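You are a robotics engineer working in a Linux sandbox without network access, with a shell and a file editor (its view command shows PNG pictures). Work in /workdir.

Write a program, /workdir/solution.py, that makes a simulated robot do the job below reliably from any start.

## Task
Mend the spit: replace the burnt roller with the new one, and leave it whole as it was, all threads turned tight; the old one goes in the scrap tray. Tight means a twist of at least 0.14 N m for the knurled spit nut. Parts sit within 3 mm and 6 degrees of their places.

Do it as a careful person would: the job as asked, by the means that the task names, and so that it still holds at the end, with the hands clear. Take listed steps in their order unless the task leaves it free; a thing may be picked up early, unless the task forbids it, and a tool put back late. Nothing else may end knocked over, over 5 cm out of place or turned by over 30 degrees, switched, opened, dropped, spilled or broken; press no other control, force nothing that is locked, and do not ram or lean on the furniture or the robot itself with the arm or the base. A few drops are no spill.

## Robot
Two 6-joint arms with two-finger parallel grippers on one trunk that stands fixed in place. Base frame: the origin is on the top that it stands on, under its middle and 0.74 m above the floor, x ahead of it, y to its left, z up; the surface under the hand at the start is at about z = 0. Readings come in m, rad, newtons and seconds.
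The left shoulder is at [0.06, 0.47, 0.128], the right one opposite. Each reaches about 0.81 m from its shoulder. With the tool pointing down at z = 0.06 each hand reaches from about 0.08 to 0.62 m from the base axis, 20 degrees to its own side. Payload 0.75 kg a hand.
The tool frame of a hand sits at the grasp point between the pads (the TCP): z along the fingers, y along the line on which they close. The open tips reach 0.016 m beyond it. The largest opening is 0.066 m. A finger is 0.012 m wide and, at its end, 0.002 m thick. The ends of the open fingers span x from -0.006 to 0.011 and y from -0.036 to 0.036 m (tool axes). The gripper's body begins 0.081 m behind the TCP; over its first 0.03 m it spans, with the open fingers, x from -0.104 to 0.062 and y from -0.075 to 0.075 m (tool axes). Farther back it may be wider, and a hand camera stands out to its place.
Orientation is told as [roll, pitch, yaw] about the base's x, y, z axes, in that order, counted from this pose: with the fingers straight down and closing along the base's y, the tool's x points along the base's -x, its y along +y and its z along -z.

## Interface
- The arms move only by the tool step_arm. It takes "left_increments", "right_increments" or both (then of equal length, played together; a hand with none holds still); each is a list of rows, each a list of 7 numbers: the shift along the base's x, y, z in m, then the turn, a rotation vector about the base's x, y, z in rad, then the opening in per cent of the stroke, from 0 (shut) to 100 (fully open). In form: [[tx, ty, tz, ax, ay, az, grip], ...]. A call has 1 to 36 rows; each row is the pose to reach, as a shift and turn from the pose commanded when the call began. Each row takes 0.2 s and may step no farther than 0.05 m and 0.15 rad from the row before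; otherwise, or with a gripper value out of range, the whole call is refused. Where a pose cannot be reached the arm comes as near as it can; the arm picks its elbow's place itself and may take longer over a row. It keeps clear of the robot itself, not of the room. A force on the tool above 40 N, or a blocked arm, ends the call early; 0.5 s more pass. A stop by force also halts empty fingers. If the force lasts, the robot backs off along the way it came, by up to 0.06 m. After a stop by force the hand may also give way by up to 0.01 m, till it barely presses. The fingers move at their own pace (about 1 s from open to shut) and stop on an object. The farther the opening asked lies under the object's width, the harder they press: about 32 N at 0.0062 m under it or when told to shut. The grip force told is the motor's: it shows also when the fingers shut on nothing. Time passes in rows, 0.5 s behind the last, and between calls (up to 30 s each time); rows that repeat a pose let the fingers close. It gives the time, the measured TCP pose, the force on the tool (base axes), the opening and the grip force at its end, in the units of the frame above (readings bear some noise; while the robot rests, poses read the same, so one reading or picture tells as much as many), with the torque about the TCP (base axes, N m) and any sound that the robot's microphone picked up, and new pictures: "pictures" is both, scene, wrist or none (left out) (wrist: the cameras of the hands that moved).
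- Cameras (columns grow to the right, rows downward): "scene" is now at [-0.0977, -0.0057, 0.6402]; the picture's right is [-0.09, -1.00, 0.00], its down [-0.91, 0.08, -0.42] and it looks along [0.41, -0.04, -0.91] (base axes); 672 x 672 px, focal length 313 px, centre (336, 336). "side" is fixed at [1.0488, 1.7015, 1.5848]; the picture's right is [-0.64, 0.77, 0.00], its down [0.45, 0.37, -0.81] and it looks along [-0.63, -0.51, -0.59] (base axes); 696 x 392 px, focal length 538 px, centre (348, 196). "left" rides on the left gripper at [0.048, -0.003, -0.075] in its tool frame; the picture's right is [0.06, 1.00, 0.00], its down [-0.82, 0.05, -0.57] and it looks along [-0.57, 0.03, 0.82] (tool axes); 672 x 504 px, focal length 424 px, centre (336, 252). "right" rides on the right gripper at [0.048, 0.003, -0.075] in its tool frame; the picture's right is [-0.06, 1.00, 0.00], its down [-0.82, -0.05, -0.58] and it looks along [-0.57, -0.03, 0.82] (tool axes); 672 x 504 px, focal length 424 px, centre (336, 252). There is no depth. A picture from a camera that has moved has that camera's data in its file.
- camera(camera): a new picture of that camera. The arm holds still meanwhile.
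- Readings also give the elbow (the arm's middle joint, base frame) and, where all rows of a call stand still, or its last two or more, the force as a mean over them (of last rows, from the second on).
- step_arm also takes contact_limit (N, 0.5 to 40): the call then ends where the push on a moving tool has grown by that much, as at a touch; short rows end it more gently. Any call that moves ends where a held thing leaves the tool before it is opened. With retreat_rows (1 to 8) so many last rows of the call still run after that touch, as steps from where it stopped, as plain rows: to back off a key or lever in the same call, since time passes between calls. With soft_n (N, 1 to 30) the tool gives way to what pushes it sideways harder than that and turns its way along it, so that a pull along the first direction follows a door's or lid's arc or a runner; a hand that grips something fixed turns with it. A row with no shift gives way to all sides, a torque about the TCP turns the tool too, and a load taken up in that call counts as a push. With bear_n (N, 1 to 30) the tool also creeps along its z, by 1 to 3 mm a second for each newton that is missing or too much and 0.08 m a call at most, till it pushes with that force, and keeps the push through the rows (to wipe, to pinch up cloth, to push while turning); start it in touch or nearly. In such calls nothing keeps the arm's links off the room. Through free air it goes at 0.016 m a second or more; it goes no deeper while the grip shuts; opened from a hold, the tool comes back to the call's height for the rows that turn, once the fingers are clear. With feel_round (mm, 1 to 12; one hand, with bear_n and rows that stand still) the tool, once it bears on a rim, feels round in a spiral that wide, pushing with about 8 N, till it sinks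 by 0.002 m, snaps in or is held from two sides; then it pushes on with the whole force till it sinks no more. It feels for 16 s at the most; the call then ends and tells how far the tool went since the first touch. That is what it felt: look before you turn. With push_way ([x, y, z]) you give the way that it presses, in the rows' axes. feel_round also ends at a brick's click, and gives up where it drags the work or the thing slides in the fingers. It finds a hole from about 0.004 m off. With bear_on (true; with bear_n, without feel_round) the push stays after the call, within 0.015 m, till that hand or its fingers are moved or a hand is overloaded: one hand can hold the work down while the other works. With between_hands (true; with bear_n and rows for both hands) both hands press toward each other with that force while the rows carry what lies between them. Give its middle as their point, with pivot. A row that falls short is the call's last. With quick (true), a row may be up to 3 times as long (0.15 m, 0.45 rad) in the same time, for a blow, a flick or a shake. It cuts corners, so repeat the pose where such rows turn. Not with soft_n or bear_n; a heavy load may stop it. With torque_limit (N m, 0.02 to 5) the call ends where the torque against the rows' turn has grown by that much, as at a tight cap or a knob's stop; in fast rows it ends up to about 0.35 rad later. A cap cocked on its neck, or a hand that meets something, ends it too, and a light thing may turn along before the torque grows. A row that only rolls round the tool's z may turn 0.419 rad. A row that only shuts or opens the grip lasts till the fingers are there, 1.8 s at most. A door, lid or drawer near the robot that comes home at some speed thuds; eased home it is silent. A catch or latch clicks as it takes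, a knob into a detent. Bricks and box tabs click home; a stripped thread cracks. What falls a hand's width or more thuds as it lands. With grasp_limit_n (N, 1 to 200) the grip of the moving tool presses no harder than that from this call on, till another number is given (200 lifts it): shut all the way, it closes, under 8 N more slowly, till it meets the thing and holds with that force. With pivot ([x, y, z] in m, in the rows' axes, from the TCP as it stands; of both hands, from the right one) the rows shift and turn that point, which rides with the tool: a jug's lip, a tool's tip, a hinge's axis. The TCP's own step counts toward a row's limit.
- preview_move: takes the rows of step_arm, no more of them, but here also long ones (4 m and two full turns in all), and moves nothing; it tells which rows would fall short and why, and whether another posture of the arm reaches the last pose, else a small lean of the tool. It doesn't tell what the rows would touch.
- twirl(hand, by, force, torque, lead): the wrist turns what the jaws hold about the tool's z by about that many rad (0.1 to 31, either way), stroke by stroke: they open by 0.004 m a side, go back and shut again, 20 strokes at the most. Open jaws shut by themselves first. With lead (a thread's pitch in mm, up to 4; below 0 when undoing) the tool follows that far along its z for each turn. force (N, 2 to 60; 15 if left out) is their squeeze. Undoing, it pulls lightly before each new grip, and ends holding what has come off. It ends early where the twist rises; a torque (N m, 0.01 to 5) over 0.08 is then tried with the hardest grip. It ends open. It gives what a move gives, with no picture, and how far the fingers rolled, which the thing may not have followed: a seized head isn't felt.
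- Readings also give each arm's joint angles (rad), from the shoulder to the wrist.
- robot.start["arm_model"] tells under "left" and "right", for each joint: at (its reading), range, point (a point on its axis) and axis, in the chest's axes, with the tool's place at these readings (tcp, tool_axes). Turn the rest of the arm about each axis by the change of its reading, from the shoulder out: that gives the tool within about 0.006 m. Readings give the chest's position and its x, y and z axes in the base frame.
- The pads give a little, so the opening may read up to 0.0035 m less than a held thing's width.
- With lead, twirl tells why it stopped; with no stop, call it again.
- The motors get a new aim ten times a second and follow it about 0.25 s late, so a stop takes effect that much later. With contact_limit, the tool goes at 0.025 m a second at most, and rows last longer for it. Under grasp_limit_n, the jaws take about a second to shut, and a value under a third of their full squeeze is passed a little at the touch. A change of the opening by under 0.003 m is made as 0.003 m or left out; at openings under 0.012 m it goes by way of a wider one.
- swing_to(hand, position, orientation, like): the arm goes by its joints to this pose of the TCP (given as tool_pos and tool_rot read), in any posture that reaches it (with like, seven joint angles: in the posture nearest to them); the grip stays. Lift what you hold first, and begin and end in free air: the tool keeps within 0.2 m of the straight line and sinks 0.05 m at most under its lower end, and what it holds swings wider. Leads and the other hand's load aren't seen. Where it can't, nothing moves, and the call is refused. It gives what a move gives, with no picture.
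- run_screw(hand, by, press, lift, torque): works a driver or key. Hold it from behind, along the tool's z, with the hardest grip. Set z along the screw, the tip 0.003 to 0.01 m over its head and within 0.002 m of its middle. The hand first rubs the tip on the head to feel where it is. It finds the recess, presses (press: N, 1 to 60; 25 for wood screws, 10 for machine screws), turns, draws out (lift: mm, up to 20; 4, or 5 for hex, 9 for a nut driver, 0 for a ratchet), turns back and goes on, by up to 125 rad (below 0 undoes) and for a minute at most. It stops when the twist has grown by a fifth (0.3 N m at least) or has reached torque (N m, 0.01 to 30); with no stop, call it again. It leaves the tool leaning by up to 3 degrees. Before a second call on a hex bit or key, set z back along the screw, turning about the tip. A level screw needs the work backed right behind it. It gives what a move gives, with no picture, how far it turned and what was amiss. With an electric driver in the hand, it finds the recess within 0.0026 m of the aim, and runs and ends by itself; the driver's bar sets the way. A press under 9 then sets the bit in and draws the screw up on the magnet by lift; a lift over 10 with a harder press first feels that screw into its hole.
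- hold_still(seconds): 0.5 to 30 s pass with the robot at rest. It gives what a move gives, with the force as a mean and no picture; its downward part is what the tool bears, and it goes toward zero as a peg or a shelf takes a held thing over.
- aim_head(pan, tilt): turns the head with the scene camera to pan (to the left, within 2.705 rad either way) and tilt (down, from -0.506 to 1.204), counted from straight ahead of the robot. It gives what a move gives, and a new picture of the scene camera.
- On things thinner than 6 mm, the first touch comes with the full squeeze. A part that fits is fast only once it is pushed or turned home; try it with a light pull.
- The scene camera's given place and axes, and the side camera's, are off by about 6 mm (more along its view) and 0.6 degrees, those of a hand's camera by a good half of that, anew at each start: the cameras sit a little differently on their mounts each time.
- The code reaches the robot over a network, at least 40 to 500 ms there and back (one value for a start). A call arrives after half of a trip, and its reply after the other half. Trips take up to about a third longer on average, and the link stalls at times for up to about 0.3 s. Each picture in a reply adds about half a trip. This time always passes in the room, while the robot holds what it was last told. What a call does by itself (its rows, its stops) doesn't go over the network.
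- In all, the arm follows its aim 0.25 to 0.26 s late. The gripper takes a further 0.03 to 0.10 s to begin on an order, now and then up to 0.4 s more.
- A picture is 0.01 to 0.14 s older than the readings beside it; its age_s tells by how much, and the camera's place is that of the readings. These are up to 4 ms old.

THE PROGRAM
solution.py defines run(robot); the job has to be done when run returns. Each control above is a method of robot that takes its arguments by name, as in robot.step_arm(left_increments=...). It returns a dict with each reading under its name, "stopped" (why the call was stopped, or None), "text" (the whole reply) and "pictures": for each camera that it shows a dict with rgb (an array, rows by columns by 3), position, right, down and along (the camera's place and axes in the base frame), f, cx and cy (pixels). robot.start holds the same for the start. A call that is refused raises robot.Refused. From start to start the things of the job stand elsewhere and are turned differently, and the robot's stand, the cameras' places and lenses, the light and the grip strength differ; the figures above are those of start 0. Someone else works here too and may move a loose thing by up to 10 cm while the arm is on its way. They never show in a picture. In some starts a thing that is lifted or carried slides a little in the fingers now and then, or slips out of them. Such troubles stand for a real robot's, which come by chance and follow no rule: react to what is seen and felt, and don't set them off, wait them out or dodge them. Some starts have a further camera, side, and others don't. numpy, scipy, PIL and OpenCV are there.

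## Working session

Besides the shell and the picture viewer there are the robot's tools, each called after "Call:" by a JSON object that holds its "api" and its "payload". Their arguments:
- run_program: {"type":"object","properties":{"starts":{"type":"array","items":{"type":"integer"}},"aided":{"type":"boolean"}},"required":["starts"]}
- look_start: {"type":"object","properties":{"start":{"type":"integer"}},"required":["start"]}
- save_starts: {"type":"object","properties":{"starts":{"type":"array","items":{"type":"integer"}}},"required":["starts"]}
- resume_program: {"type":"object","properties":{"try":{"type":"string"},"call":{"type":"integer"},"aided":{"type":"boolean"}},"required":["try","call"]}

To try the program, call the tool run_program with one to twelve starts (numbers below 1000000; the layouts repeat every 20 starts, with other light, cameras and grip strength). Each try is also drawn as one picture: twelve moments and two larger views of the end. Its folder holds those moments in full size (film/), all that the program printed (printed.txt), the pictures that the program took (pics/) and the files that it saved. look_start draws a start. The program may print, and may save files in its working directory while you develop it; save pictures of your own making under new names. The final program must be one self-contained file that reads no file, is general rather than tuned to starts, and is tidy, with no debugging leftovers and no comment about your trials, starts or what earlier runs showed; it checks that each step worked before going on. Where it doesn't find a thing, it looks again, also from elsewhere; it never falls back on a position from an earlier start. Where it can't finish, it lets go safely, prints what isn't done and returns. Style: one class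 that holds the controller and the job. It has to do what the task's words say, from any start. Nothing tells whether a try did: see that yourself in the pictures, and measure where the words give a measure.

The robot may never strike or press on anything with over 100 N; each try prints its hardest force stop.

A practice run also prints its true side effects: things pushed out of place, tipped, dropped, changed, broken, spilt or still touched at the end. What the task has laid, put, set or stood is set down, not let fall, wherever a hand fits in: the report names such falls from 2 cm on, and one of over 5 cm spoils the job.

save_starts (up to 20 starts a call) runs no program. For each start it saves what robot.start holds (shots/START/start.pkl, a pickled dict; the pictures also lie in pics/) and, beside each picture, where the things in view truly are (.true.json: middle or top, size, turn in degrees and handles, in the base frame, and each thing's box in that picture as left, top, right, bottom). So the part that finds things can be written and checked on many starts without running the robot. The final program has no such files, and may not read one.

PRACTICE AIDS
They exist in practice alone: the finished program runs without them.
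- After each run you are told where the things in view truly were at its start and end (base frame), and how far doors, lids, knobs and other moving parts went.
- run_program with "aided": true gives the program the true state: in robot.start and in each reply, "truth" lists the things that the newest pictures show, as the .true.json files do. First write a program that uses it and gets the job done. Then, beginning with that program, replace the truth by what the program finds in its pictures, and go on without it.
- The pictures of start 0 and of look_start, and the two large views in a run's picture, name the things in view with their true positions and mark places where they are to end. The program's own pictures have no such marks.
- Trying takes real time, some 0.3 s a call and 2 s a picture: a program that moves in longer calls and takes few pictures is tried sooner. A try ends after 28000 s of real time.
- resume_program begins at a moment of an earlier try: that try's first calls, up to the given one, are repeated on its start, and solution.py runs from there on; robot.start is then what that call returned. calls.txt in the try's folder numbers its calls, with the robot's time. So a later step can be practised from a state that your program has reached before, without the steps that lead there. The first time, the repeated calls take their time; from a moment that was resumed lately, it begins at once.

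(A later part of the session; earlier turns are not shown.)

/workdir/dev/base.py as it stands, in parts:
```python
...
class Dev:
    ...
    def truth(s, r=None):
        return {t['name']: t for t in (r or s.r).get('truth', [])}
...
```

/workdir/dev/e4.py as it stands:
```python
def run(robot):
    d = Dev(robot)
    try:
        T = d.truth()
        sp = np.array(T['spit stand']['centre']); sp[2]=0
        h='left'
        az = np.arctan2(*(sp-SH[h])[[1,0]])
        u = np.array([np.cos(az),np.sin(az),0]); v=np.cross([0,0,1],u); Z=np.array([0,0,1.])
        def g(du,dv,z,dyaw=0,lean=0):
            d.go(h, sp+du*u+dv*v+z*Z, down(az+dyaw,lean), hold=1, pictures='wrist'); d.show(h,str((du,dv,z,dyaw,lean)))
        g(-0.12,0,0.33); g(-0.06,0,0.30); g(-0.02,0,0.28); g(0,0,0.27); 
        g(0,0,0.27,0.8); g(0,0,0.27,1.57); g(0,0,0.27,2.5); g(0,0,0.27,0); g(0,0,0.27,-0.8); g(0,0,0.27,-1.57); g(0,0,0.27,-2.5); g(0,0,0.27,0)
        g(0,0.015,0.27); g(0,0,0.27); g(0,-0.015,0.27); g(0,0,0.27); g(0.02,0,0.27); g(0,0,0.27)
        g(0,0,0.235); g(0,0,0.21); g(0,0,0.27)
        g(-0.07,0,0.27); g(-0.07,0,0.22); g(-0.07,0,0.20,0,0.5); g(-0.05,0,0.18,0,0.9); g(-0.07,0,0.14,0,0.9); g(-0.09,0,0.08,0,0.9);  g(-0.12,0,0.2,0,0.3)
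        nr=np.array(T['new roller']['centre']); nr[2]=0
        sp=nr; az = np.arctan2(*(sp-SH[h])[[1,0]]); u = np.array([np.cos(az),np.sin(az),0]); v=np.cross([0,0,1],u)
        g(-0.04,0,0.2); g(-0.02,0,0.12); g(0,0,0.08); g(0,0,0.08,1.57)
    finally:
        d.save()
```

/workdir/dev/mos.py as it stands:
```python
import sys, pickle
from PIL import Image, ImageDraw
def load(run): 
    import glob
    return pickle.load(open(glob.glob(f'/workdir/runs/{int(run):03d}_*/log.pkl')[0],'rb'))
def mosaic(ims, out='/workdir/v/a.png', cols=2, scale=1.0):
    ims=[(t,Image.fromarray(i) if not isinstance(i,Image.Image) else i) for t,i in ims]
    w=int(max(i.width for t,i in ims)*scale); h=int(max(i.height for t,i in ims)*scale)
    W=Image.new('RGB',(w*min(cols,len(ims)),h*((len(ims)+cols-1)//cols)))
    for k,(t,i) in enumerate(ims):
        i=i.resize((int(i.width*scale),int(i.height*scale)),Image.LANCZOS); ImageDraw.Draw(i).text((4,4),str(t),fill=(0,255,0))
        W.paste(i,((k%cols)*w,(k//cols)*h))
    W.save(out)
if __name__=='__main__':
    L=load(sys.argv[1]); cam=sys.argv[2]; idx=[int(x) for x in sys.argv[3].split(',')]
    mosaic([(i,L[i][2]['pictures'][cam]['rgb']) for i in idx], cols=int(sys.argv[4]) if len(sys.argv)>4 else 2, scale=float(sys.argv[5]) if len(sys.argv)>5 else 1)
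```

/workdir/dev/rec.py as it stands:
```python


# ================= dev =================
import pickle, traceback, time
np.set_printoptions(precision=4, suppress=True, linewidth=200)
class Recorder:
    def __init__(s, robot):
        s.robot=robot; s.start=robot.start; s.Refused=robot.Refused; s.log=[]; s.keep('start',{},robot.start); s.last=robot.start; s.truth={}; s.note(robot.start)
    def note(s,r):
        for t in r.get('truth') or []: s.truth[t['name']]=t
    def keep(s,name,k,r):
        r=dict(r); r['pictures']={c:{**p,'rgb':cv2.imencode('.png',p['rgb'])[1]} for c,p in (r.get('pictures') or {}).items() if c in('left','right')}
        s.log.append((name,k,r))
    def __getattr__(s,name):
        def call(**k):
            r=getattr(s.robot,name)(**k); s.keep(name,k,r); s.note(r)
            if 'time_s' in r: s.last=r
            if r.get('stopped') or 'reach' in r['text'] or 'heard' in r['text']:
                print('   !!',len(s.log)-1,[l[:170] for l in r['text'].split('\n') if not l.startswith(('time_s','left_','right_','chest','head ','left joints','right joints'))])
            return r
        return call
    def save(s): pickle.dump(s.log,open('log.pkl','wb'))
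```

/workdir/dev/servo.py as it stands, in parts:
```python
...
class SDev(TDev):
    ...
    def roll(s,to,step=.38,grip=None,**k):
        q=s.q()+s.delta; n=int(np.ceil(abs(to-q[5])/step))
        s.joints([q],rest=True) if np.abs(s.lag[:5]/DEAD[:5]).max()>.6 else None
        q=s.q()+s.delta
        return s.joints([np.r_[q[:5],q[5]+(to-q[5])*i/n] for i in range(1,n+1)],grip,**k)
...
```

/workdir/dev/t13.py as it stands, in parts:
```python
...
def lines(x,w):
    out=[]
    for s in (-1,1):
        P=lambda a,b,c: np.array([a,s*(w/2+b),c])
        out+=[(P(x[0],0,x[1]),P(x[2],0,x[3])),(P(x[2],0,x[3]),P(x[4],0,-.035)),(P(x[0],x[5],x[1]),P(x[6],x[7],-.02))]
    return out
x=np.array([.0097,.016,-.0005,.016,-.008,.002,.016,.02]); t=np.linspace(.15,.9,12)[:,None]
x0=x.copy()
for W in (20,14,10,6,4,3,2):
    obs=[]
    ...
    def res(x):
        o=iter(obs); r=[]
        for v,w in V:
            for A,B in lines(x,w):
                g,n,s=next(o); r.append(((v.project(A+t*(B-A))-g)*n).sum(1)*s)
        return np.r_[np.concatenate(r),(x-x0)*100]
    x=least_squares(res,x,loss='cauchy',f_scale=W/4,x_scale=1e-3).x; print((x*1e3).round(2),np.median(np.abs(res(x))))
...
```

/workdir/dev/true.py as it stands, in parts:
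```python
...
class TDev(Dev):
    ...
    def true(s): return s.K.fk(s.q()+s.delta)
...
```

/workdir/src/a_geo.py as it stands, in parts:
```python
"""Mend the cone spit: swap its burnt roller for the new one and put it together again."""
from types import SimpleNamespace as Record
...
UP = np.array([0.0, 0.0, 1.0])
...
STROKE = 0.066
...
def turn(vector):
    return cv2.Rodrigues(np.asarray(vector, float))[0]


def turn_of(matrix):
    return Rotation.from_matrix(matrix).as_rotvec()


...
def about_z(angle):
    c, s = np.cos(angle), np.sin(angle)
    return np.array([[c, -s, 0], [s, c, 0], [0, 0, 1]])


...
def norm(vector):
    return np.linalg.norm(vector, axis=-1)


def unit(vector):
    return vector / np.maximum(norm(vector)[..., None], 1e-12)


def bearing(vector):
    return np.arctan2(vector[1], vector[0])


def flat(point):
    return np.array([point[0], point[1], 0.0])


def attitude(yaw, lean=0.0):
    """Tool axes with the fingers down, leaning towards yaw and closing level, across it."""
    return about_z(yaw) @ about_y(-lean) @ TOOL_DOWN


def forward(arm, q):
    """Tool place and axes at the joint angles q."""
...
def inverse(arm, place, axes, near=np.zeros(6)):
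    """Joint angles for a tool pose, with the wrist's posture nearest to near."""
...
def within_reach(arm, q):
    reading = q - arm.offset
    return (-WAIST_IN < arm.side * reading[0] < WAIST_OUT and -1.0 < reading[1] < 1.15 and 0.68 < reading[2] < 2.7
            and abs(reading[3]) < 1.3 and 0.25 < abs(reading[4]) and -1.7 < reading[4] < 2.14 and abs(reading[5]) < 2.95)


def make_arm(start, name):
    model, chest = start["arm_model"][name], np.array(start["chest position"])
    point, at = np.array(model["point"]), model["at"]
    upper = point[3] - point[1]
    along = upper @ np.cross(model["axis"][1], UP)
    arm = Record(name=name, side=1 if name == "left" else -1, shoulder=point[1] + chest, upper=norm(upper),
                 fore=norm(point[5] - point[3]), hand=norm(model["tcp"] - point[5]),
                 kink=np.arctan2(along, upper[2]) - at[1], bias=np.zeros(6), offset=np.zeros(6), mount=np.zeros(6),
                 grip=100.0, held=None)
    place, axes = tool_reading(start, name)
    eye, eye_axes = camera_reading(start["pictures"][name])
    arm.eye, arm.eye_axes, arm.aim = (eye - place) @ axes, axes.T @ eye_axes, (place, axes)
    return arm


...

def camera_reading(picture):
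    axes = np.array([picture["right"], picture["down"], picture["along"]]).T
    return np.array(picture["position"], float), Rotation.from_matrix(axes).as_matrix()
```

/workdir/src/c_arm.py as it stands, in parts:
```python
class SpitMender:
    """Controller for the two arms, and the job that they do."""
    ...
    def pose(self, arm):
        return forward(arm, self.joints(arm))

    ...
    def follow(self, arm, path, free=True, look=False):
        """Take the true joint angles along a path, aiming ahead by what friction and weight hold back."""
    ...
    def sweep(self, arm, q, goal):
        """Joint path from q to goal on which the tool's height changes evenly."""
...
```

View /workdir/v/a.png

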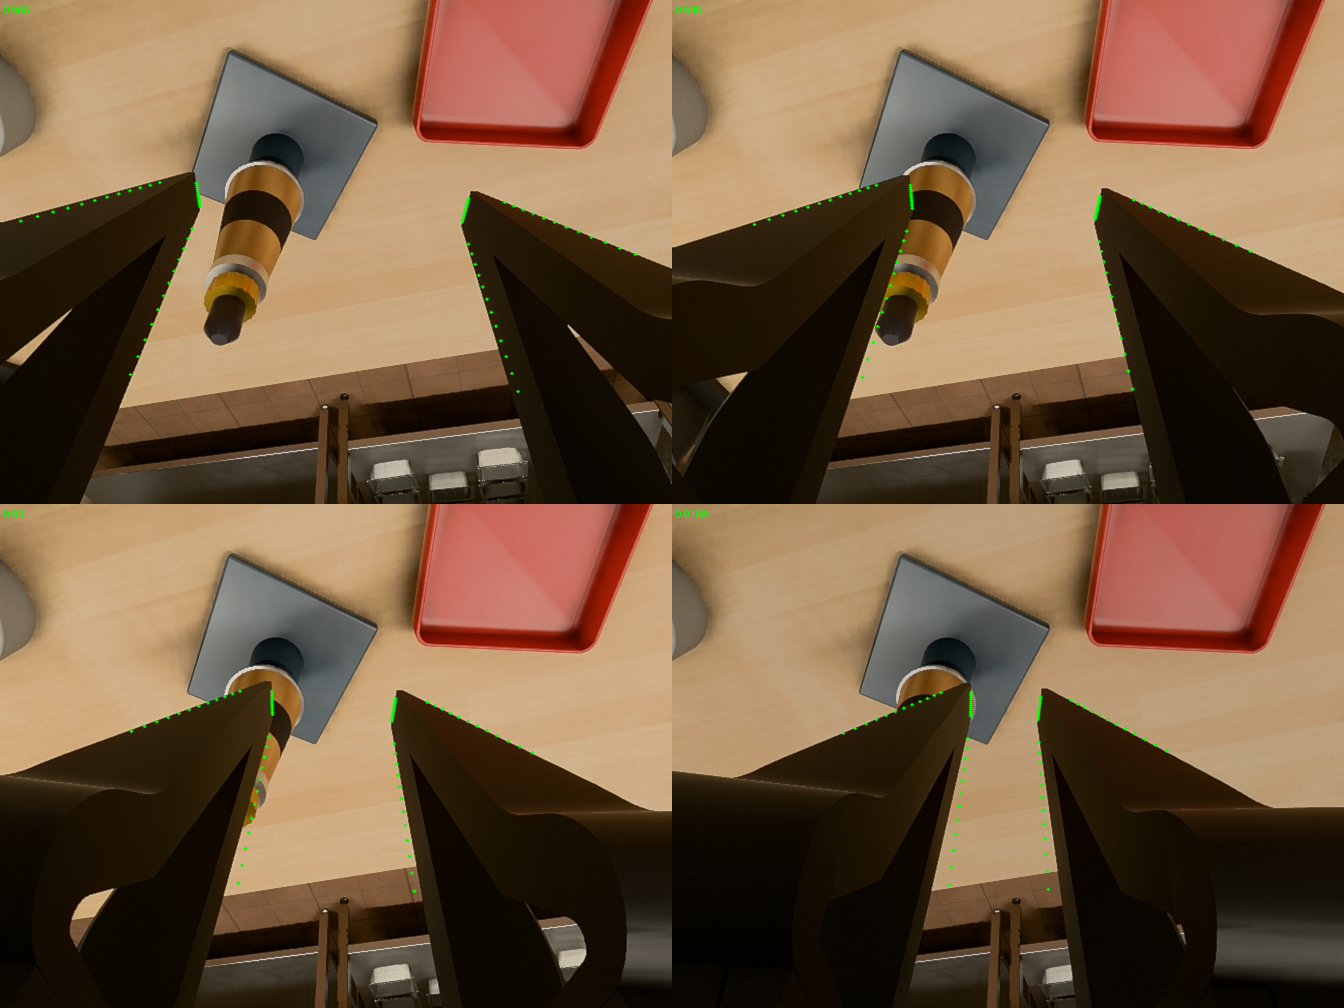

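```bash
cd /workdir; sed -i 's/(P(x\[2\],0,x\[3\]),P(x\[4\],0,-.035))/(P(x[2],x[8],x[3]),P(x[4],x[9],-.035))/; s/x=np.array(\[.0097,.016,-.0005,.016,-.008,.002,.016,.02\])/x=np.array([.0097,.016,-.0005,.016,-.007,.002,.0143,.0205,0,.0015])/; s/(x-x0)\*100/(x-x0)*[1000,100,1000,100,100,100,100,100,100,100]/; s/for W in (20,14,10,6,4,3,2)/for W in (14,10,6,4,3,2,2,2)/' dev/t13.py; python dev/t13.py
```

```text
[  8.07  16.19  -1.35  16.43 -17.73   2.34  14.88  19.41  -0.13   4.52] 0.4205032130105705
[  8.23  16.19  -1.35  16.49 -20.73   1.87  14.81  19.5   -0.13   5.44] 0.4573451705119289
[  8.19  16.19  -1.36  16.49 -21.05   1.91  14.56  20.03  -0.14   5.52] 0.42903185841615454
[  7.88  16.21  -1.29  16.48 -21.44   2.62  14.31  20.51  -0.15   5.62] 0.36540224977172353
[  7.53  16.2   -1.41  16.5  -21.7    3.4   14.26  20.58  -0.1    5.68] 0.31069456058427325
[  7.25  16.22  -1.45  16.5  -22.14   3.92  14.31  20.34  -0.07   5.76] 0.2392920472825592
[  7.57  16.23  -1.55  16.5  -22.08   3.07  14.26  20.4   -0.05   5.75] 0.21894295031483466
[  7.56  16.22  -1.59  16.5  -22.04   3.05  14.22  20.52  -0.04   5.74] 0.21884152307774674
```

View /workdir/v/a.png

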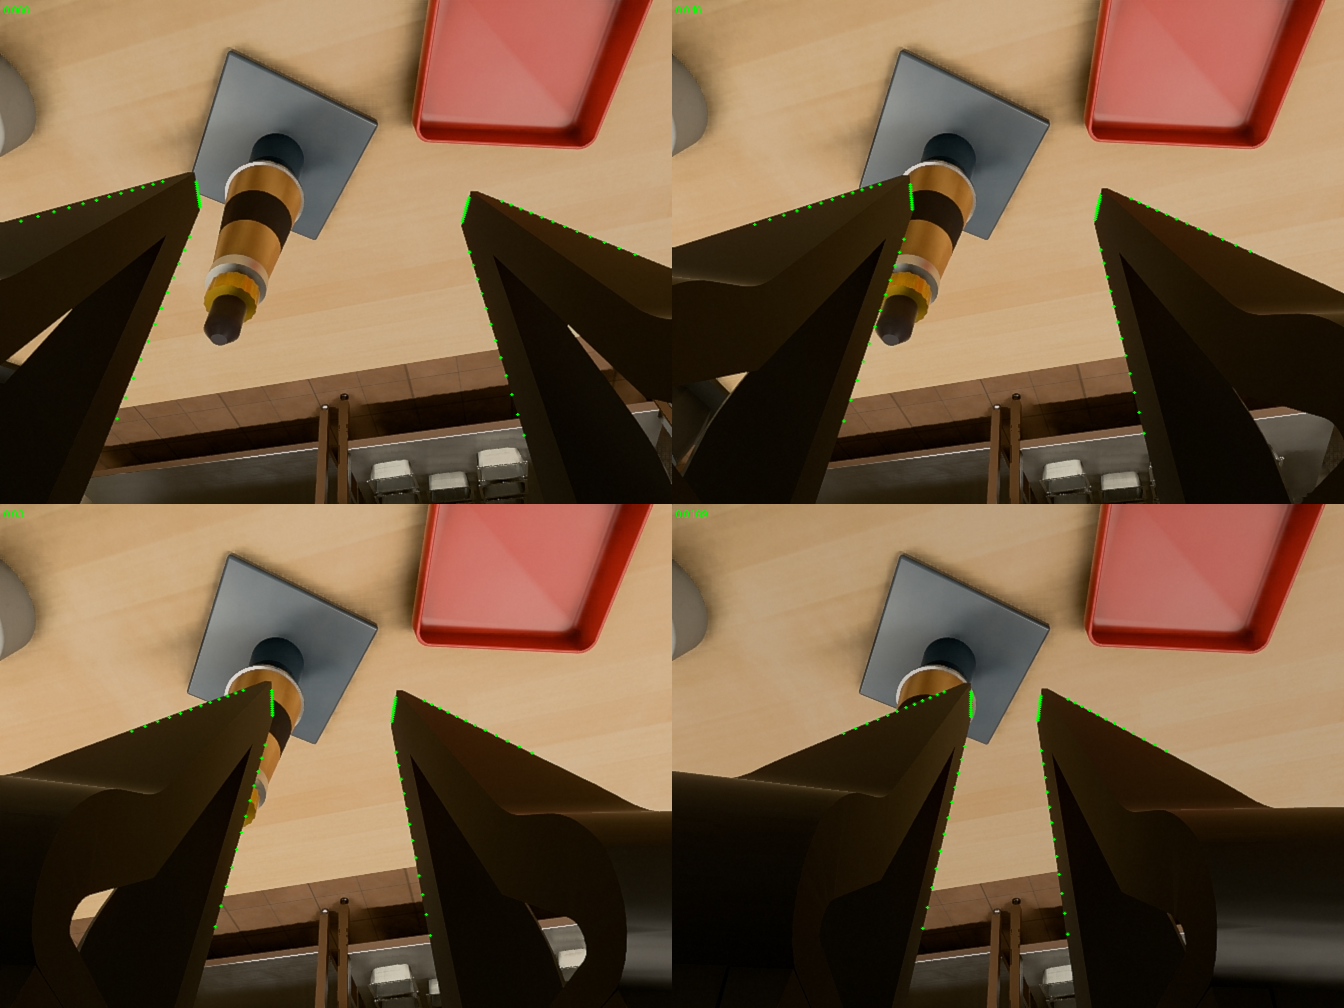

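```bash
cd /workdir/src && cat > b_vis.py <<'E'
# ---------------------------------------------------------------- shapes

def shape_of(cones=(), rims=(), lines=(), screens=()):
    """Cones are (low z, high z, low radius, high radius), rims (radius, z); screens only hide edges."""
    return Record(cones=list(cones), rims=list(rims), lines=[np.array(line) for line in lines], screens=list(screens))


def part_of(cones, rims, seat, grip, width):
    """A part's shape from its foot up, its foot's height on the spit, and where and how wide it is gripped."""
    return Record(shape=shape_of(cones, rims), height=cones[-1][1], seat=seat, grip=grip, width=width)


def roller(low, high, seat):
    return part_of([(0, 0.032, low, high)], [(low, 0), (high, 0.032), (0.0045, 0.032)], seat, 0.031, low + high)


PARTS = {
    "large roller": roller(0.0278, 0.0238, 0.093),
    "burnt roller": roller(0.0238, 0.0200, 0.125),
    "new roller": roller(0.0238, 0.0200, 0.125),
    "small roller": roller(0.0200, 0.0160, 0.157),
    "disc": part_of([(0, 0.008, 0.017, 0.017)], [(0.017, 0), (0.017, 0.008), (0.0055, 0.008)], 0.189, 0.016, 0.033),
    "nut": part_of([(0.003, 0.014, 0.0137, 0.0137)], [(0.0137, 0.003), (0.0137, 0.014), (0.0042, 0.014)], 0.1977, 0.019, 0.0265),
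    "cap": part_of([(0, 0.017, 0.009, 0.009), (0.017, 0.023, 0.009, 0.004)], [(0.009, 0), (0.004, 0.023)], 0.213, 0.021, 0.017),
}
PIN_TIP = 0.226


def spit_shape(stack, stand=True):
    """The spindle with the named parts on it, from the foot of the stand."""
    cones, rims, top = [(0.090, 0.093, 0.03, 0.03)], [(0.03, 0.093), (0.0278, 0.093)], 0.093
    for name in stack:
        part = PARTS[name]
        cones += [(low + part.seat, high + part.seat, *radii) for low, high, *radii in part.shape.cones]
        rims += [(radius, z + part.seat) for radius, z in part.shape.rims if radius > 0.0056 and (z > 0 or name == "disc")]
        top = part.seat + part.height
    if top < 0.2:
        cones.append((top, 0.21, 0.004, 0.004))
    if "cap" in stack:
        rims.append((0.004, top))
    else:
        cones.append((0.212, 0.2245, 0.0025, 0.0025))
    corners = np.array([(1, 1, 0), (-1, 1, 0), (-1, -1, 0), (1, -1, 0)]) * 0.068 + 0.014 * UP
    lines = [(0.95 * a + 0.05 * b, 0.05 * a + 0.95 * b) for a, b in zip(corners, np.roll(corners, 1, 0))]
    return shape_of(cones, rims, lines if stand else (), [(0.014, 0.06, 0.024, 0.021)])


def finger_points(points, width, side):
    return (np.array(points) + [0, width / 2, 0]) * [1, side, 1]


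def finger_shape(width):
    edges = [[(0.0075, 0, 0.0162), (-0.001, 0, 0.0165)], [(-0.0035, 0.0006, 0.0113), (-0.020, 0.0051, -0.030)],
             [(0.0083, 0.0048, 0.0126), (0.0135, 0.0188, -0.0164)]]
    return shape_of(lines=[finger_points(edge, width, side) for side in (1, -1) for edge in edges])


def screened(points, eye, cones):
    """Which of the points a cone hides from the eye."""
    sight = eye - points
    rise = np.where(np.abs(sight[:, 2]) < 1e-9, 1e-9, sight[:, 2])
    hidden = np.zeros(len(points), bool)
    for low, high, low_radius, high_radius in cones:
        ends = (np.array([[low + 1e-4], [high - 1e-4]]) - points[:, 2]) / rise
        first, last = np.maximum(ends.min(0), 0), np.minimum(ends.max(0), 1)
        taper = (high_radius - low_radius) / (high - low)
        radius, growth = low_radius - 2e-4 + taper * (points[:, 2] - low), taper * rise
        a = (sight[:, :2] ** 2).sum(1) - growth**2
        b = (points[:, :2] * sight[:, :2]).sum(1) - radius * growth
        c = (points[:, :2] ** 2).sum(1) - radius**2
        nearest = np.clip(-b / np.where(np.abs(a) < 1e-12, 1e-12, a), first, last)
        hidden |= (first < last) & (np.min([a * t * t + 2 * b * t + c for t in (first, last, nearest)], 0) < 0)
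    return hidden


def outline(shape, eye, spacing):
    """Points and directions of the edges that an eye sees, spacing rad apart, in the shape's own axes."""
    points, ways, lines = [], [], list(shape.lines)
    for radius, z in shape.rims:
        count = int(np.clip(2 * np.pi * radius / norm(eye - z * UP) / spacing, 10, 90))
        angle = (np.arange(count) + 0.5) * 2 * np.pi / count
        points.append(np.stack([radius * np.cos(angle), radius * np.sin(angle), z + 0 * angle], 1))
        ways.append(np.stack([-np.sin(angle), np.cos(angle), 0 * angle], 1))
    for low, high, low_radius, high_radius in shape.cones:
        share = (low_radius + (high_radius - low_radius) * (eye[2] - low) / (high - low)) / max(norm(eye[:2]), 1e-9)
        for side in (1, -1) if abs(share) < 1 else ():
            out = about_z(bearing(eye) + side * np.arccos(share))[:, 0]
            lines.append((low_radius * out + low * UP, high_radius * out + high * UP))
    for a, b in lines:
        count = int(np.clip(norm(np.cross(b - a, unit(eye - a))) / norm(eye - a) / spacing, 1, 36))
        points.append(a + (np.arange(count)[:, None] + 0.5) / count * (b - a))
        ways.append(np.tile(unit(b - a), (count, 1)))
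    points, ways = np.concatenate(points), np.concatenate(ways)
    seen = ~screened(points, eye, shape.cones + shape.screens)
    return points[seen], ways[seen]


# ---------------------------------------------------------------- pictures

def view_from(arm, place, axes):
    """The hand's camera at a tool pose, as yet without a picture."""
    return Record(eye=place + axes @ (arm.eye + arm.mount[:3]), axes=axes @ turn(arm.mount[3:]) @ arm.eye_axes,
                  focal=arm.focal, centre=arm.centre)


def project(view, points):
    local = (points - view.eye) @ view.axes
    return view.centre + view.focal * local[..., :2] / np.maximum(local[..., 2:], 1e-3)


def rays(view, pixels):
    pixels = np.asarray(pixels, float)
    return unit(np.concatenate([(pixels - view.centre) / view.focal, np.ones_like(pixels[..., :1])], -1) @ view.axes.T)


def onto_level(view, pixels, height):
    way = rays(view, pixels)
    return view.eye + way * (height - view.eye[2]) / np.minimum(way[..., 2:], -0.05)


def sample(image, pixels):
    pixels = pixels.astype(np.float32)
    return cv2.remap(image, pixels[..., 0], pixels[..., 1], cv2.INTER_LINEAR, borderMode=cv2.BORDER_REPLICATE)


def silhouette(view, shape, origin, axes):
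    """Mask of the pixels that a shape's cones cover."""
    mask = np.zeros(view.size, np.uint8)
    ring = np.array([about_z(angle)[:, 0] for angle in np.arange(24) * np.pi / 12])
    for low, high, low_radius, high_radius in shape.cones + shape.screens:
        points = np.concatenate([low_radius * ring + low * UP, high_radius * ring + high * UP]) @ axes.T + origin
        cv2.fillConvexPoly(mask, cv2.convexHull(np.clip(project(view, points), -5000, 5000).astype(np.int32)), 1)
    return mask


def past_fingers(arm, width):
    """Mask of the pixels that the hand's own fingers leave free."""
    view = view_from(arm, np.zeros(3), np.eye(3))
    free = np.pad(np.ones(np.subtract(arm.size, 8), np.uint8), 4)
    corners = [(0.0095, -0.001, 0.017), (-0.002, -0.001, 0.017), (-0.036, 0.008, -0.065), (-0.03, 0.3, -0.06),
               (0.0185, 0.3, -0.032), (0.0175, 0.026, -0.032)]
    for side in (1, -1):
        cv2.fillPoly(free, [project(view, finger_points(corners, width, side)).astype(np.int32)], 0)
    return free


def edges_in(view, shape, origin, axes, gap=5.0):
    """A shape's visible edge points, their pixels and the edges' normals there."""
    points, ways = outline(shape, (view.eye - origin) @ axes, gap / view.focal)
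    places = points @ axes.T + origin
    pixels = project(view, places)
    along = unit(project(view, places + 1e-4 * ways @ axes.T) - pixels)
    return points, pixels, along[:, ::-1] * [1, -1]


def is_free(view, pixels):
    return sample(view.free, pixels[None] if pixels.ndim == 2 else pixels).reshape(pixels.shape[:-1]) > 0


def contrast(view, pixels, normals):
    return norm(sample(view.lab, pixels + 0.75 * normals) - sample(view.lab, pixels - 0.75 * normals)) / 1.5


def nearest_edges(view, pixels, normals, window):
    """Distance along each normal to the likeliest edge within the window, and its contrast."""
    shifts = np.arange(-window, window + 0.1, 0.5)
    strength = contrast(view, pixels[:, None] + shifts[:, None] * normals[:, None], normals[:, None])
    inner = strength[:, 1:-1]
    peak = (inner >= strength[:, :-2]) & (inner > strength[:, 2:])
    score = peak * inner / (inner + 4) * np.exp(-0.5 * (shifts[1:-1] / (0.7 * window)) ** 2)
    rows, best = np.arange(len(pixels)), score.argmax(1) + 1
    before, at, after = (strength[rows, best + step] for step in (-1, 0, 1))
    fine = np.clip(0.5 * (before - after) / np.minimum(before - 2 * at + after, -1e-6), -0.5, 0.5)
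    return shifts[best] + 0.5 * fine, at * (score.max(1) > 0)


def best_shift(view, shape, origin, axes, reach):
    """The shape's origin, moved across the line of sight to where its edges show best."""
    _, pixels, normals = edges_in(view, shape, origin, axes, 7)
    steps = np.arange(-reach, reach + 1, 2.0)
    shifts = np.stack(np.meshgrid(steps, steps), -1).reshape(-1, 1, 2)
    strength = contrast(view, pixels + shifts, normals)
    score = (strength / (strength + 4) * is_free(view, pixels + shifts)).mean(1)
    best = shifts[cv2.GaussianBlur(score.reshape(len(steps), -1), (0, 0), 0.7).argmax(), 0]
    middle = pixels.mean(0)
    distance = norm(origin + axes @ (UP * max([cone[1] for cone in shape.cones], default=0) / 2) - view.eye)
    return origin + (rays(view, middle + best) - rays(view, middle)) * distance


def fit_shape(view, shape, origin, axes, slack, pivot=np.zeros(3), windows=(6, 4, 3, 2, 2), expected=None):
    """Draw a shape onto the picture's edges.

    slack tells how far its pivot may shift along, and it may turn about, the base's axes from the expected pose.
    The score is the share of its visible edge points that the picture bears out.
    """
    home, home_axes = expected or (origin, axes)
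    stiffness = 4 / np.square(slack)
    for window in windows:
        points, pixels, normals = edges_in(view, shape, origin, axes)
        free = is_free(view, pixels)
        if free.sum() < 12:
            return Record(origin=origin, axes=axes, score=0.0, seen=0.0, points=points[:0], good=free[:0])
        points, pixels, normals = points[free], pixels[free], normals[free]
        shift, strength = nearest_edges(view, pixels, normals, window)
        targets = pixels + shift[:, None] * normals
        for _ in range(4):
            places, centre = points @ axes.T + origin, origin + axes @ pivot
            local = (places - view.eye) @ view.axes
            miss = ((targets - project(view, places)) * normals).sum(1)
            depth = -(normals * local[:, :2]).sum(1, keepdims=True) / local[:, 2:]
            pull = view.focal / local[:, 2:] * np.hstack([normals, depth]) @ view.axes.T
            slopes = np.hstack([pull, np.cross(places - centre, pull)])
            weights = strength**2 / (strength**2 + 4) / (1 + (miss / (0.3 * window)) ** 2) ** 2
            back = np.concatenate([home + home_axes @ pivot - centre, turn_of(home_axes @ axes.T)])
            step = np.linalg.solve(slopes.T * weights @ slopes + np.diag(stiffness),
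                                   slopes.T @ (weights * miss) + stiffness * back)
            axes = turn(step[3:]) @ axes
            origin = centre + step[:3] - axes @ pivot
    good = (np.abs(miss) < 1.0) & (strength > 1.5)
    return Record(origin=origin, axes=axes, score=good.mean(), seen=free.mean(), points=points, good=good,
                  targets=targets, normals=normals, weights=weights)


E
python - <<'E'
s=open('/workdir/src/a_geo.py').read()
s=s.replace('''    eye, eye_axes = camera_reading(start["pictures"][name])
    arm.eye, arm.eye_axes, arm.aim = (eye - place) @ axes, axes.T @ eye_axes, (place, axes)
''','''    picture = start["pictures"][name]
    eye_axes = Rotation.from_matrix(np.array([picture["right"], picture["down"], picture["along"]]).T).as_matrix()
    arm.eye, arm.eye_axes, arm.aim = (picture["position"] - place) @ axes, axes.T @ eye_axes, (place, axes)
    arm.focal, arm.centre, arm.size = picture["f"], np.array([picture["cx"], picture["cy"]]) - 0.5, picture["rgb"].shape[:2]
''')
s=s[:s.index('def camera_reading')]
open('/workdir/src/a_geo.py','w').write(s)
s=open('/workdir/src/b_vis.py').read()
s=s.replace("focal=arm.focal, centre=arm.centre)","focal=arm.focal, centre=arm.centre, size=arm.size)")
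open('/workdir/src/b_vis.py','w').write(s)
E
cat > ../dev/s1.py <<'E'
def view_plan(arm, centre, count=4):
    rng=np.random.default_rng(0); pool=[]; free=past_fingers(arm,STROKE); shape=spit_shape(list(PARTS)[:2]+list(PARTS)[3:])
    for _ in range(1500):
        eye=centre+rng.uniform([-.3,-.35,.36],[.35,.35,.46]); sight=unit(centre+.1*UP-eye)
        axes=turn(sight*rng.uniform(-.9,.9))@attitude(bearing(sight),np.arccos(-sight[2])-rng.uniform(.3,.55))
        place=eye-axes@arm.eye; q=inverse(arm,place,axes)
        if within_reach(arm,q) and q[4]>.6 and q[1]>-.5 and q[2]>.8 and place[2]>.315 and eye[0]>.08 and -.95<sight[2]<-.65:
            view=view_from(arm,place,axes); view.free=free
            if is_free(view,edges_in(view,shape,centre,np.eye(3),15)[1]).mean()>.8: pool.append(q)
    pool=np.array(pool); W=np.array([1.5,1,1,1,1,.35]); pick=[arm.q]
    while len(pick)<=count: pick.append(pool[np.argmax(np.min([norm((pool-p)*W) for p in pick],0))])
    return sorted(pick[1:],key=lambda q:arm.side*q[5]),len(pool)
SURV=((.36,.35,-18),(.28,.36,0),(.2,.39,22))
def run(robot):
    R=Recorder(robot); m=SpitMender(R)
    try:
        homes={}
        for arm in m.arms:
            homes[arm.name]=home=inverse(arm,np.array([.3,.47*arm.side,.35]),attitude(0))
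        for arm in m.arms[1:]:
            if abs(m.pose(arm)[0][1])<.38: m.follow(arm,m.sweep(arm,arm.q,homes[arm.name]))
        for arm in m.arms:
            for y,z,lean in SURV:
                q=inverse(arm,np.array([.31,y*arm.side,z]),attitude(-arm.side*np.pi/2,np.radians(lean)))
                r=m.follow(arm,m.sweep(arm,arm.q,q),look=True); print(r['time_s'],arm.name,q.round(2),within_reach(arm,q),((arm.q-q)*1e3).round(1),((m.pose(arm)[0]-forward(arm,q)[0])*1e3).round(1))
            c=flat(R.truth['spit stand']['centre'])
            for q in view_plan(arm,c)[0]:
                r=m.follow(arm,m.sweep(arm,arm.q,q),look=True); print(r['time_s'],arm.name,q.round(2),((arm.q-q)*1e3).round(1),((m.pose(arm)[0]-forward(arm,q)[0])*1e3).round(1))
            if arm.side>0: m.follow(arm,m.sweep(arm,arm.q,homes[arm.name]))
            print(arm.bias*1e3)
    finally: R.save()
E
cd /workdir; cat src/a_geo.py src/b_vis.py src/c_arm.py dev/rec.py dev/s1.py > solution.py; cat > dev/t10.py <<'E'
import sys; sys.path.insert(0,'/workdir')
from solution import *
import json,glob
for i in range(20):
    st=pickle.load(open(f'/workdir/shots/{i}/start.pkl','rb'))
    class Rb: start=st
    m=SpitMender(Rb)
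    T={t['name']:t for f in glob.glob(f'/workdir/shots/{i}/pics/*.true.json') for t in json.load(open(f))['things']}
    c=flat(T['spit stand']['centre'])
    for arm in m.arms:
        P,n=view_plan(arm,c); print(i,arm.name,n,[forward(arm,q)[0].round(2).tolist() for q in P],[round(float(q[5]),1) for q in P])
        if i==0:
            for y,z,lean in SURV:
                q=inverse(arm,np.array([.31,y*arm.side,z]),attitude(-arm.side*np.pi/2,np.radians(lean))); print(q,within_reach(arm,q))
E
time python dev/t10.py
```

```text
0 left 77 [[0.24, 0.17, 0.4], [0.15, 0.13, 0.32], [0.21, 0.08, 0.39], [0.27, 0.18, 0.38]] [0.0, 1.0, 1.3, 1.9]
[-0.6021 -0.1203  1.3258  0.2991  2.0981  1.099 ] True
[-0.6501 -0.054   1.1798  0.      2.0158  0.9207] True
[-0.6631 -0.0136  1.0738 -0.31    1.8254  0.7902] True
0 right 141 [[0.2, -0.29, 0.32], [0.18, -0.22, 0.34], [0.31, -0.35, 0.41], [0.22, -0.08, 0.34]] [-0.5, -1.5, -2.4, -2.9]
[ 0.6017 -0.1204  1.3258 -0.2992  2.0981 -1.0995] True
[ 0.6496 -0.0543  1.18    0.      2.0159 -0.9212] True
[ 0.6626 -0.0139  1.0742  0.3101  1.8256 -0.7907] True
1 left 148 [[0.19, 0.2, 0.35], [0.33, 0.26, 0.4], [0.27, 0.34, 0.38], [0.27, 0.06, 0.32]] [1.6, 1.9, 2.3, 2.7]
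1 right 101 [[0.11, -0.21, 0.33], [0.18, -0.12, 0.34], [0.21, -0.06, 0.37], [0.31, -0.2, 0.41]] [0.2, 0.0, -1.5, -2.0]
2 left 121 [[0.14, 0.2, 0.35], [0.23, 0.15, 0.36], [0.23, 0.05, 0.33], [0.36, 0.16, 0.35]] [-0.4, 0.0, 1.3, 2.4]
2 right 152 [[0.16, -0.13, 0.38], [0.2, -0.16, 0.33], [0.27, -0.26, 0.32], [0.37, -0.16, 0.34]] [0.6, -1.0, -2.2, -2.6]
3 left 145 [[0.16, 0.24, 0.35], [0.16, 0.2, 0.35], [0.36, 0.14, 0.34], [0.3, 0.24, 0.34]] [-0.2, 0.3, 2.1, 2.3]
3 right 135 [[0.15, -0.08, 0.36], [0.28, -0.26, 0.38], [0.19, -0.19, 0.32], [0.29, -0.14, 0.34]] [0.5, -0.3, -0.6, -2.1]
4 left 133 [[0.15, 0.22, 0.35], [0.24, 0.09, 0.33], [0.35, 0.12, 0.34], [0.29, 0.22, 0.34]] [0.3, 1.4, 2.1, 2.3]
4 right 148 [[0.14, -0.22, 0.36], [0.28, -0.22, 0.32], [0.28, -0.08, 0.34], [0.37, -0.26, 0.41]] [-0.1, -2.1, -2.1, -2.2]
5 left 128 [[0.12, 0.17, 0.34], [0.26, 0.06, 0.32], [0.28, 0.21, 0.34], [0.36, 0.13, 0.35]] [-0.7, 1.9, 2.2, 2.3]
5 right 149 [[0.14, -0.11, 0.34], [0.2, -0.26, 0.33], [0.24, -0.2, 0.34], [0.36, -0.14, 0.32]] [0.5, -0.1, -1.5, -2.3]
6 left 143 [[0.11, 0.24, 0.36], [0.22, 0.22, 0.32], [0.34, 0.31, 0.39], [0.26, 0.09, 0.35]] [-0.2, 2.2, 2.6, 2.8]
6 right 78 [[0.11, -0.15, 0.33], [0.23, -0.15, 0.4], [0.16, -0.04, 0.32], [0.25, -0.18, 0.39]] [0.3, 0.0, -0.5, -1.9]
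7 left 155 [[0.18, 0.09, 0.35], [0.24, 0.36, 0.35], [0.31, 0.16, 0.32], [0.42, 0.29, 0.35]] [-2.4, 0.7, 2.2, 2.7]
7 right 97 [[0.14, -0.04, 0.38], [0.14, -0.12, 0.32], [0.32, -0.19, 0.38], [0.33, -0.13, 0.32]] [1.2, 0.9, -0.2, -1.9]
8 left 100 [[0.19, 0.01, 0.32], [0.24, 0.18, 0.37], [0.27, 0.15, 0.32], [0.4, 0.16, 0.37]] [-1.2, -0.3, 1.3, 1.7]
8 right 167 [[0.35, -0.3, 0.35], [0.27, -0.28, 0.34], [0.35, -0.33, 0.35], [0.39, -0.15, 0.34]] [-0.5, -1.1, -2.3, -2.4]
9 left 125 [[0.11, 0.21, 0.36], [0.25, 0.05, 0.32], [0.27, 0.2, 0.34], [0.36, 0.12, 0.35]] [-0.4, 1.9, 2.2, 2.3]
9 right 147 [[0.14, -0.29, 0.39], [0.17, -0.22, 0.32], [0.28, -0.1, 0.37], [0.31, -0.3, 0.39]] [-0.0, -0.6, -2.3, -2.4]
10 left 74 [[0.1, 0.19, 0.35], [0.22, 0.18, 0.4], [0.23, 0.02, 0.33], [0.25, 0.19, 0.38]] [-0.2, 0.1, 1.6, 1.9]
10 right 135 [[0.18, -0.28, 0.32], [0.15, -0.24, 0.32], [0.28, -0.34, 0.41], [0.19, -0.07, 0.34]] [-0.4, -0.7, -2.4, -2.9]
11 left 124 [[0.12, 0.22, 0.36], [0.34, 0.23, 0.37], [0.25, 0.05, 0.32], [0.28, 0.21, 0.34]] [-0.4, 1.1, 1.9, 2.2]
11 right 147 [[0.17, -0.1, 0.34], [0.2, -0.14, 0.33], [0.27, -0.23, 0.32], [0.36, -0.14, 0.32]] [0.7, -1.0, -2.1, -2.3]
12 left 94 [[0.11, 0.18, 0.35], [0.13, 0.11, 0.38], [0.22, 0.0, 0.32], [0.33, 0.14, 0.35]] [-0.5, -0.4, 1.8, 2.3]
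12 right 148 [[0.16, -0.31, 0.4], [0.19, -0.2, 0.32], [0.28, -0.35, 0.39], [0.33, -0.15, 0.35]] [-0.3, -1.4, -2.5, -2.6]
13 left 143 [[0.13, 0.21, 0.32], [0.27, 0.12, 0.32], [0.34, 0.33, 0.38], [0.38, 0.13, 0.32]] [-0.4, 2.0, 2.3, 2.6]
13 right 123 [[0.14, -0.17, 0.35], [0.3, -0.22, 0.4], [0.2, -0.11, 0.38], [0.29, -0.17, 0.32]] [0.6, -0.2, -0.8, -1.9]
14 left 76 [[0.25, 0.16, 0.4], [0.16, 0.12, 0.33], [0.21, 0.07, 0.39], [0.28, 0.18, 0.38]] [0.0, 1.0, 1.3, 1.9]
14 right 137 [[0.12, -0.19, 0.37], [0.23, -0.24, 0.34], [0.23, -0.09, 0.35], [0.26, -0.38, 0.39]] [0.8, -2.0, -2.4, -2.6]
15 left 146 [[0.2, 0.18, 0.32], [0.34, 0.25, 0.32], [0.27, 0.39, 0.38], [0.27, 0.09, 0.35]] [1.9, 2.4, 2.5, 2.8]
15 right 78 [[0.11, -0.15, 0.33], [0.14, -0.01, 0.32], [0.23, -0.15, 0.4], [0.26, -0.17, 0.39]] [0.3, 0.1, 0.0, -1.9]
16 left 146 [[0.18, 0.24, 0.32], [0.26, 0.3, 0.33], [0.3, 0.41, 0.38], [0.3, 0.13, 0.32]] [1.0, 2.0, 2.6, 2.9]
16 right 62 [[0.13, 0.02, 0.32], [0.26, -0.13, 0.4], [0.15, -0.14, 0.37], [0.29, -0.16, 0.39]] [0.9, 0.0, -0.6, -1.9]
17 left 87 [[0.13, 0.1, 0.38], [0.14, 0.2, 0.35], [0.22, -0.01, 0.32], [0.34, 0.18, 0.39]] [-0.4, -0.0, 1.8, 1.8]
17 right 148 [[0.25, -0.22, 0.33], [0.38, -0.24, 0.36], [0.28, -0.36, 0.39], [0.23, -0.06, 0.34]] [-2.0, -2.4, -2.5, -2.9]
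18 left 63 [[0.11, 0.15, 0.35], [0.23, 0.14, 0.4], [0.21, -0.02, 0.32], [0.26, 0.15, 0.38]] [-0.2, -0.0, 1.8, 1.8]
18 right 120 [[0.1, -0.21, 0.34], [0.2, -0.21, 0.34], [0.18, -0.09, 0.33], [0.36, -0.21, 0.37]] [0.7, -2.2, -2.2, -2.8]
19 left 144 [[0.15, 0.24, 0.35], [0.15, 0.22, 0.34], [0.28, 0.24, 0.34], [0.33, 0.13, 0.35]] [-0.3, 0.3, 2.3, 2.3]
19 right 129 [[0.15, -0.07, 0.34], [0.18, -0.18, 0.32], [0.31, -0.16, 0.33], [0.36, -0.23, 0.41]] [0.5, -0.6, -2.0, -2.1]
real	0m17.479s
user	0m17.047s
sys	0m0.301s
```

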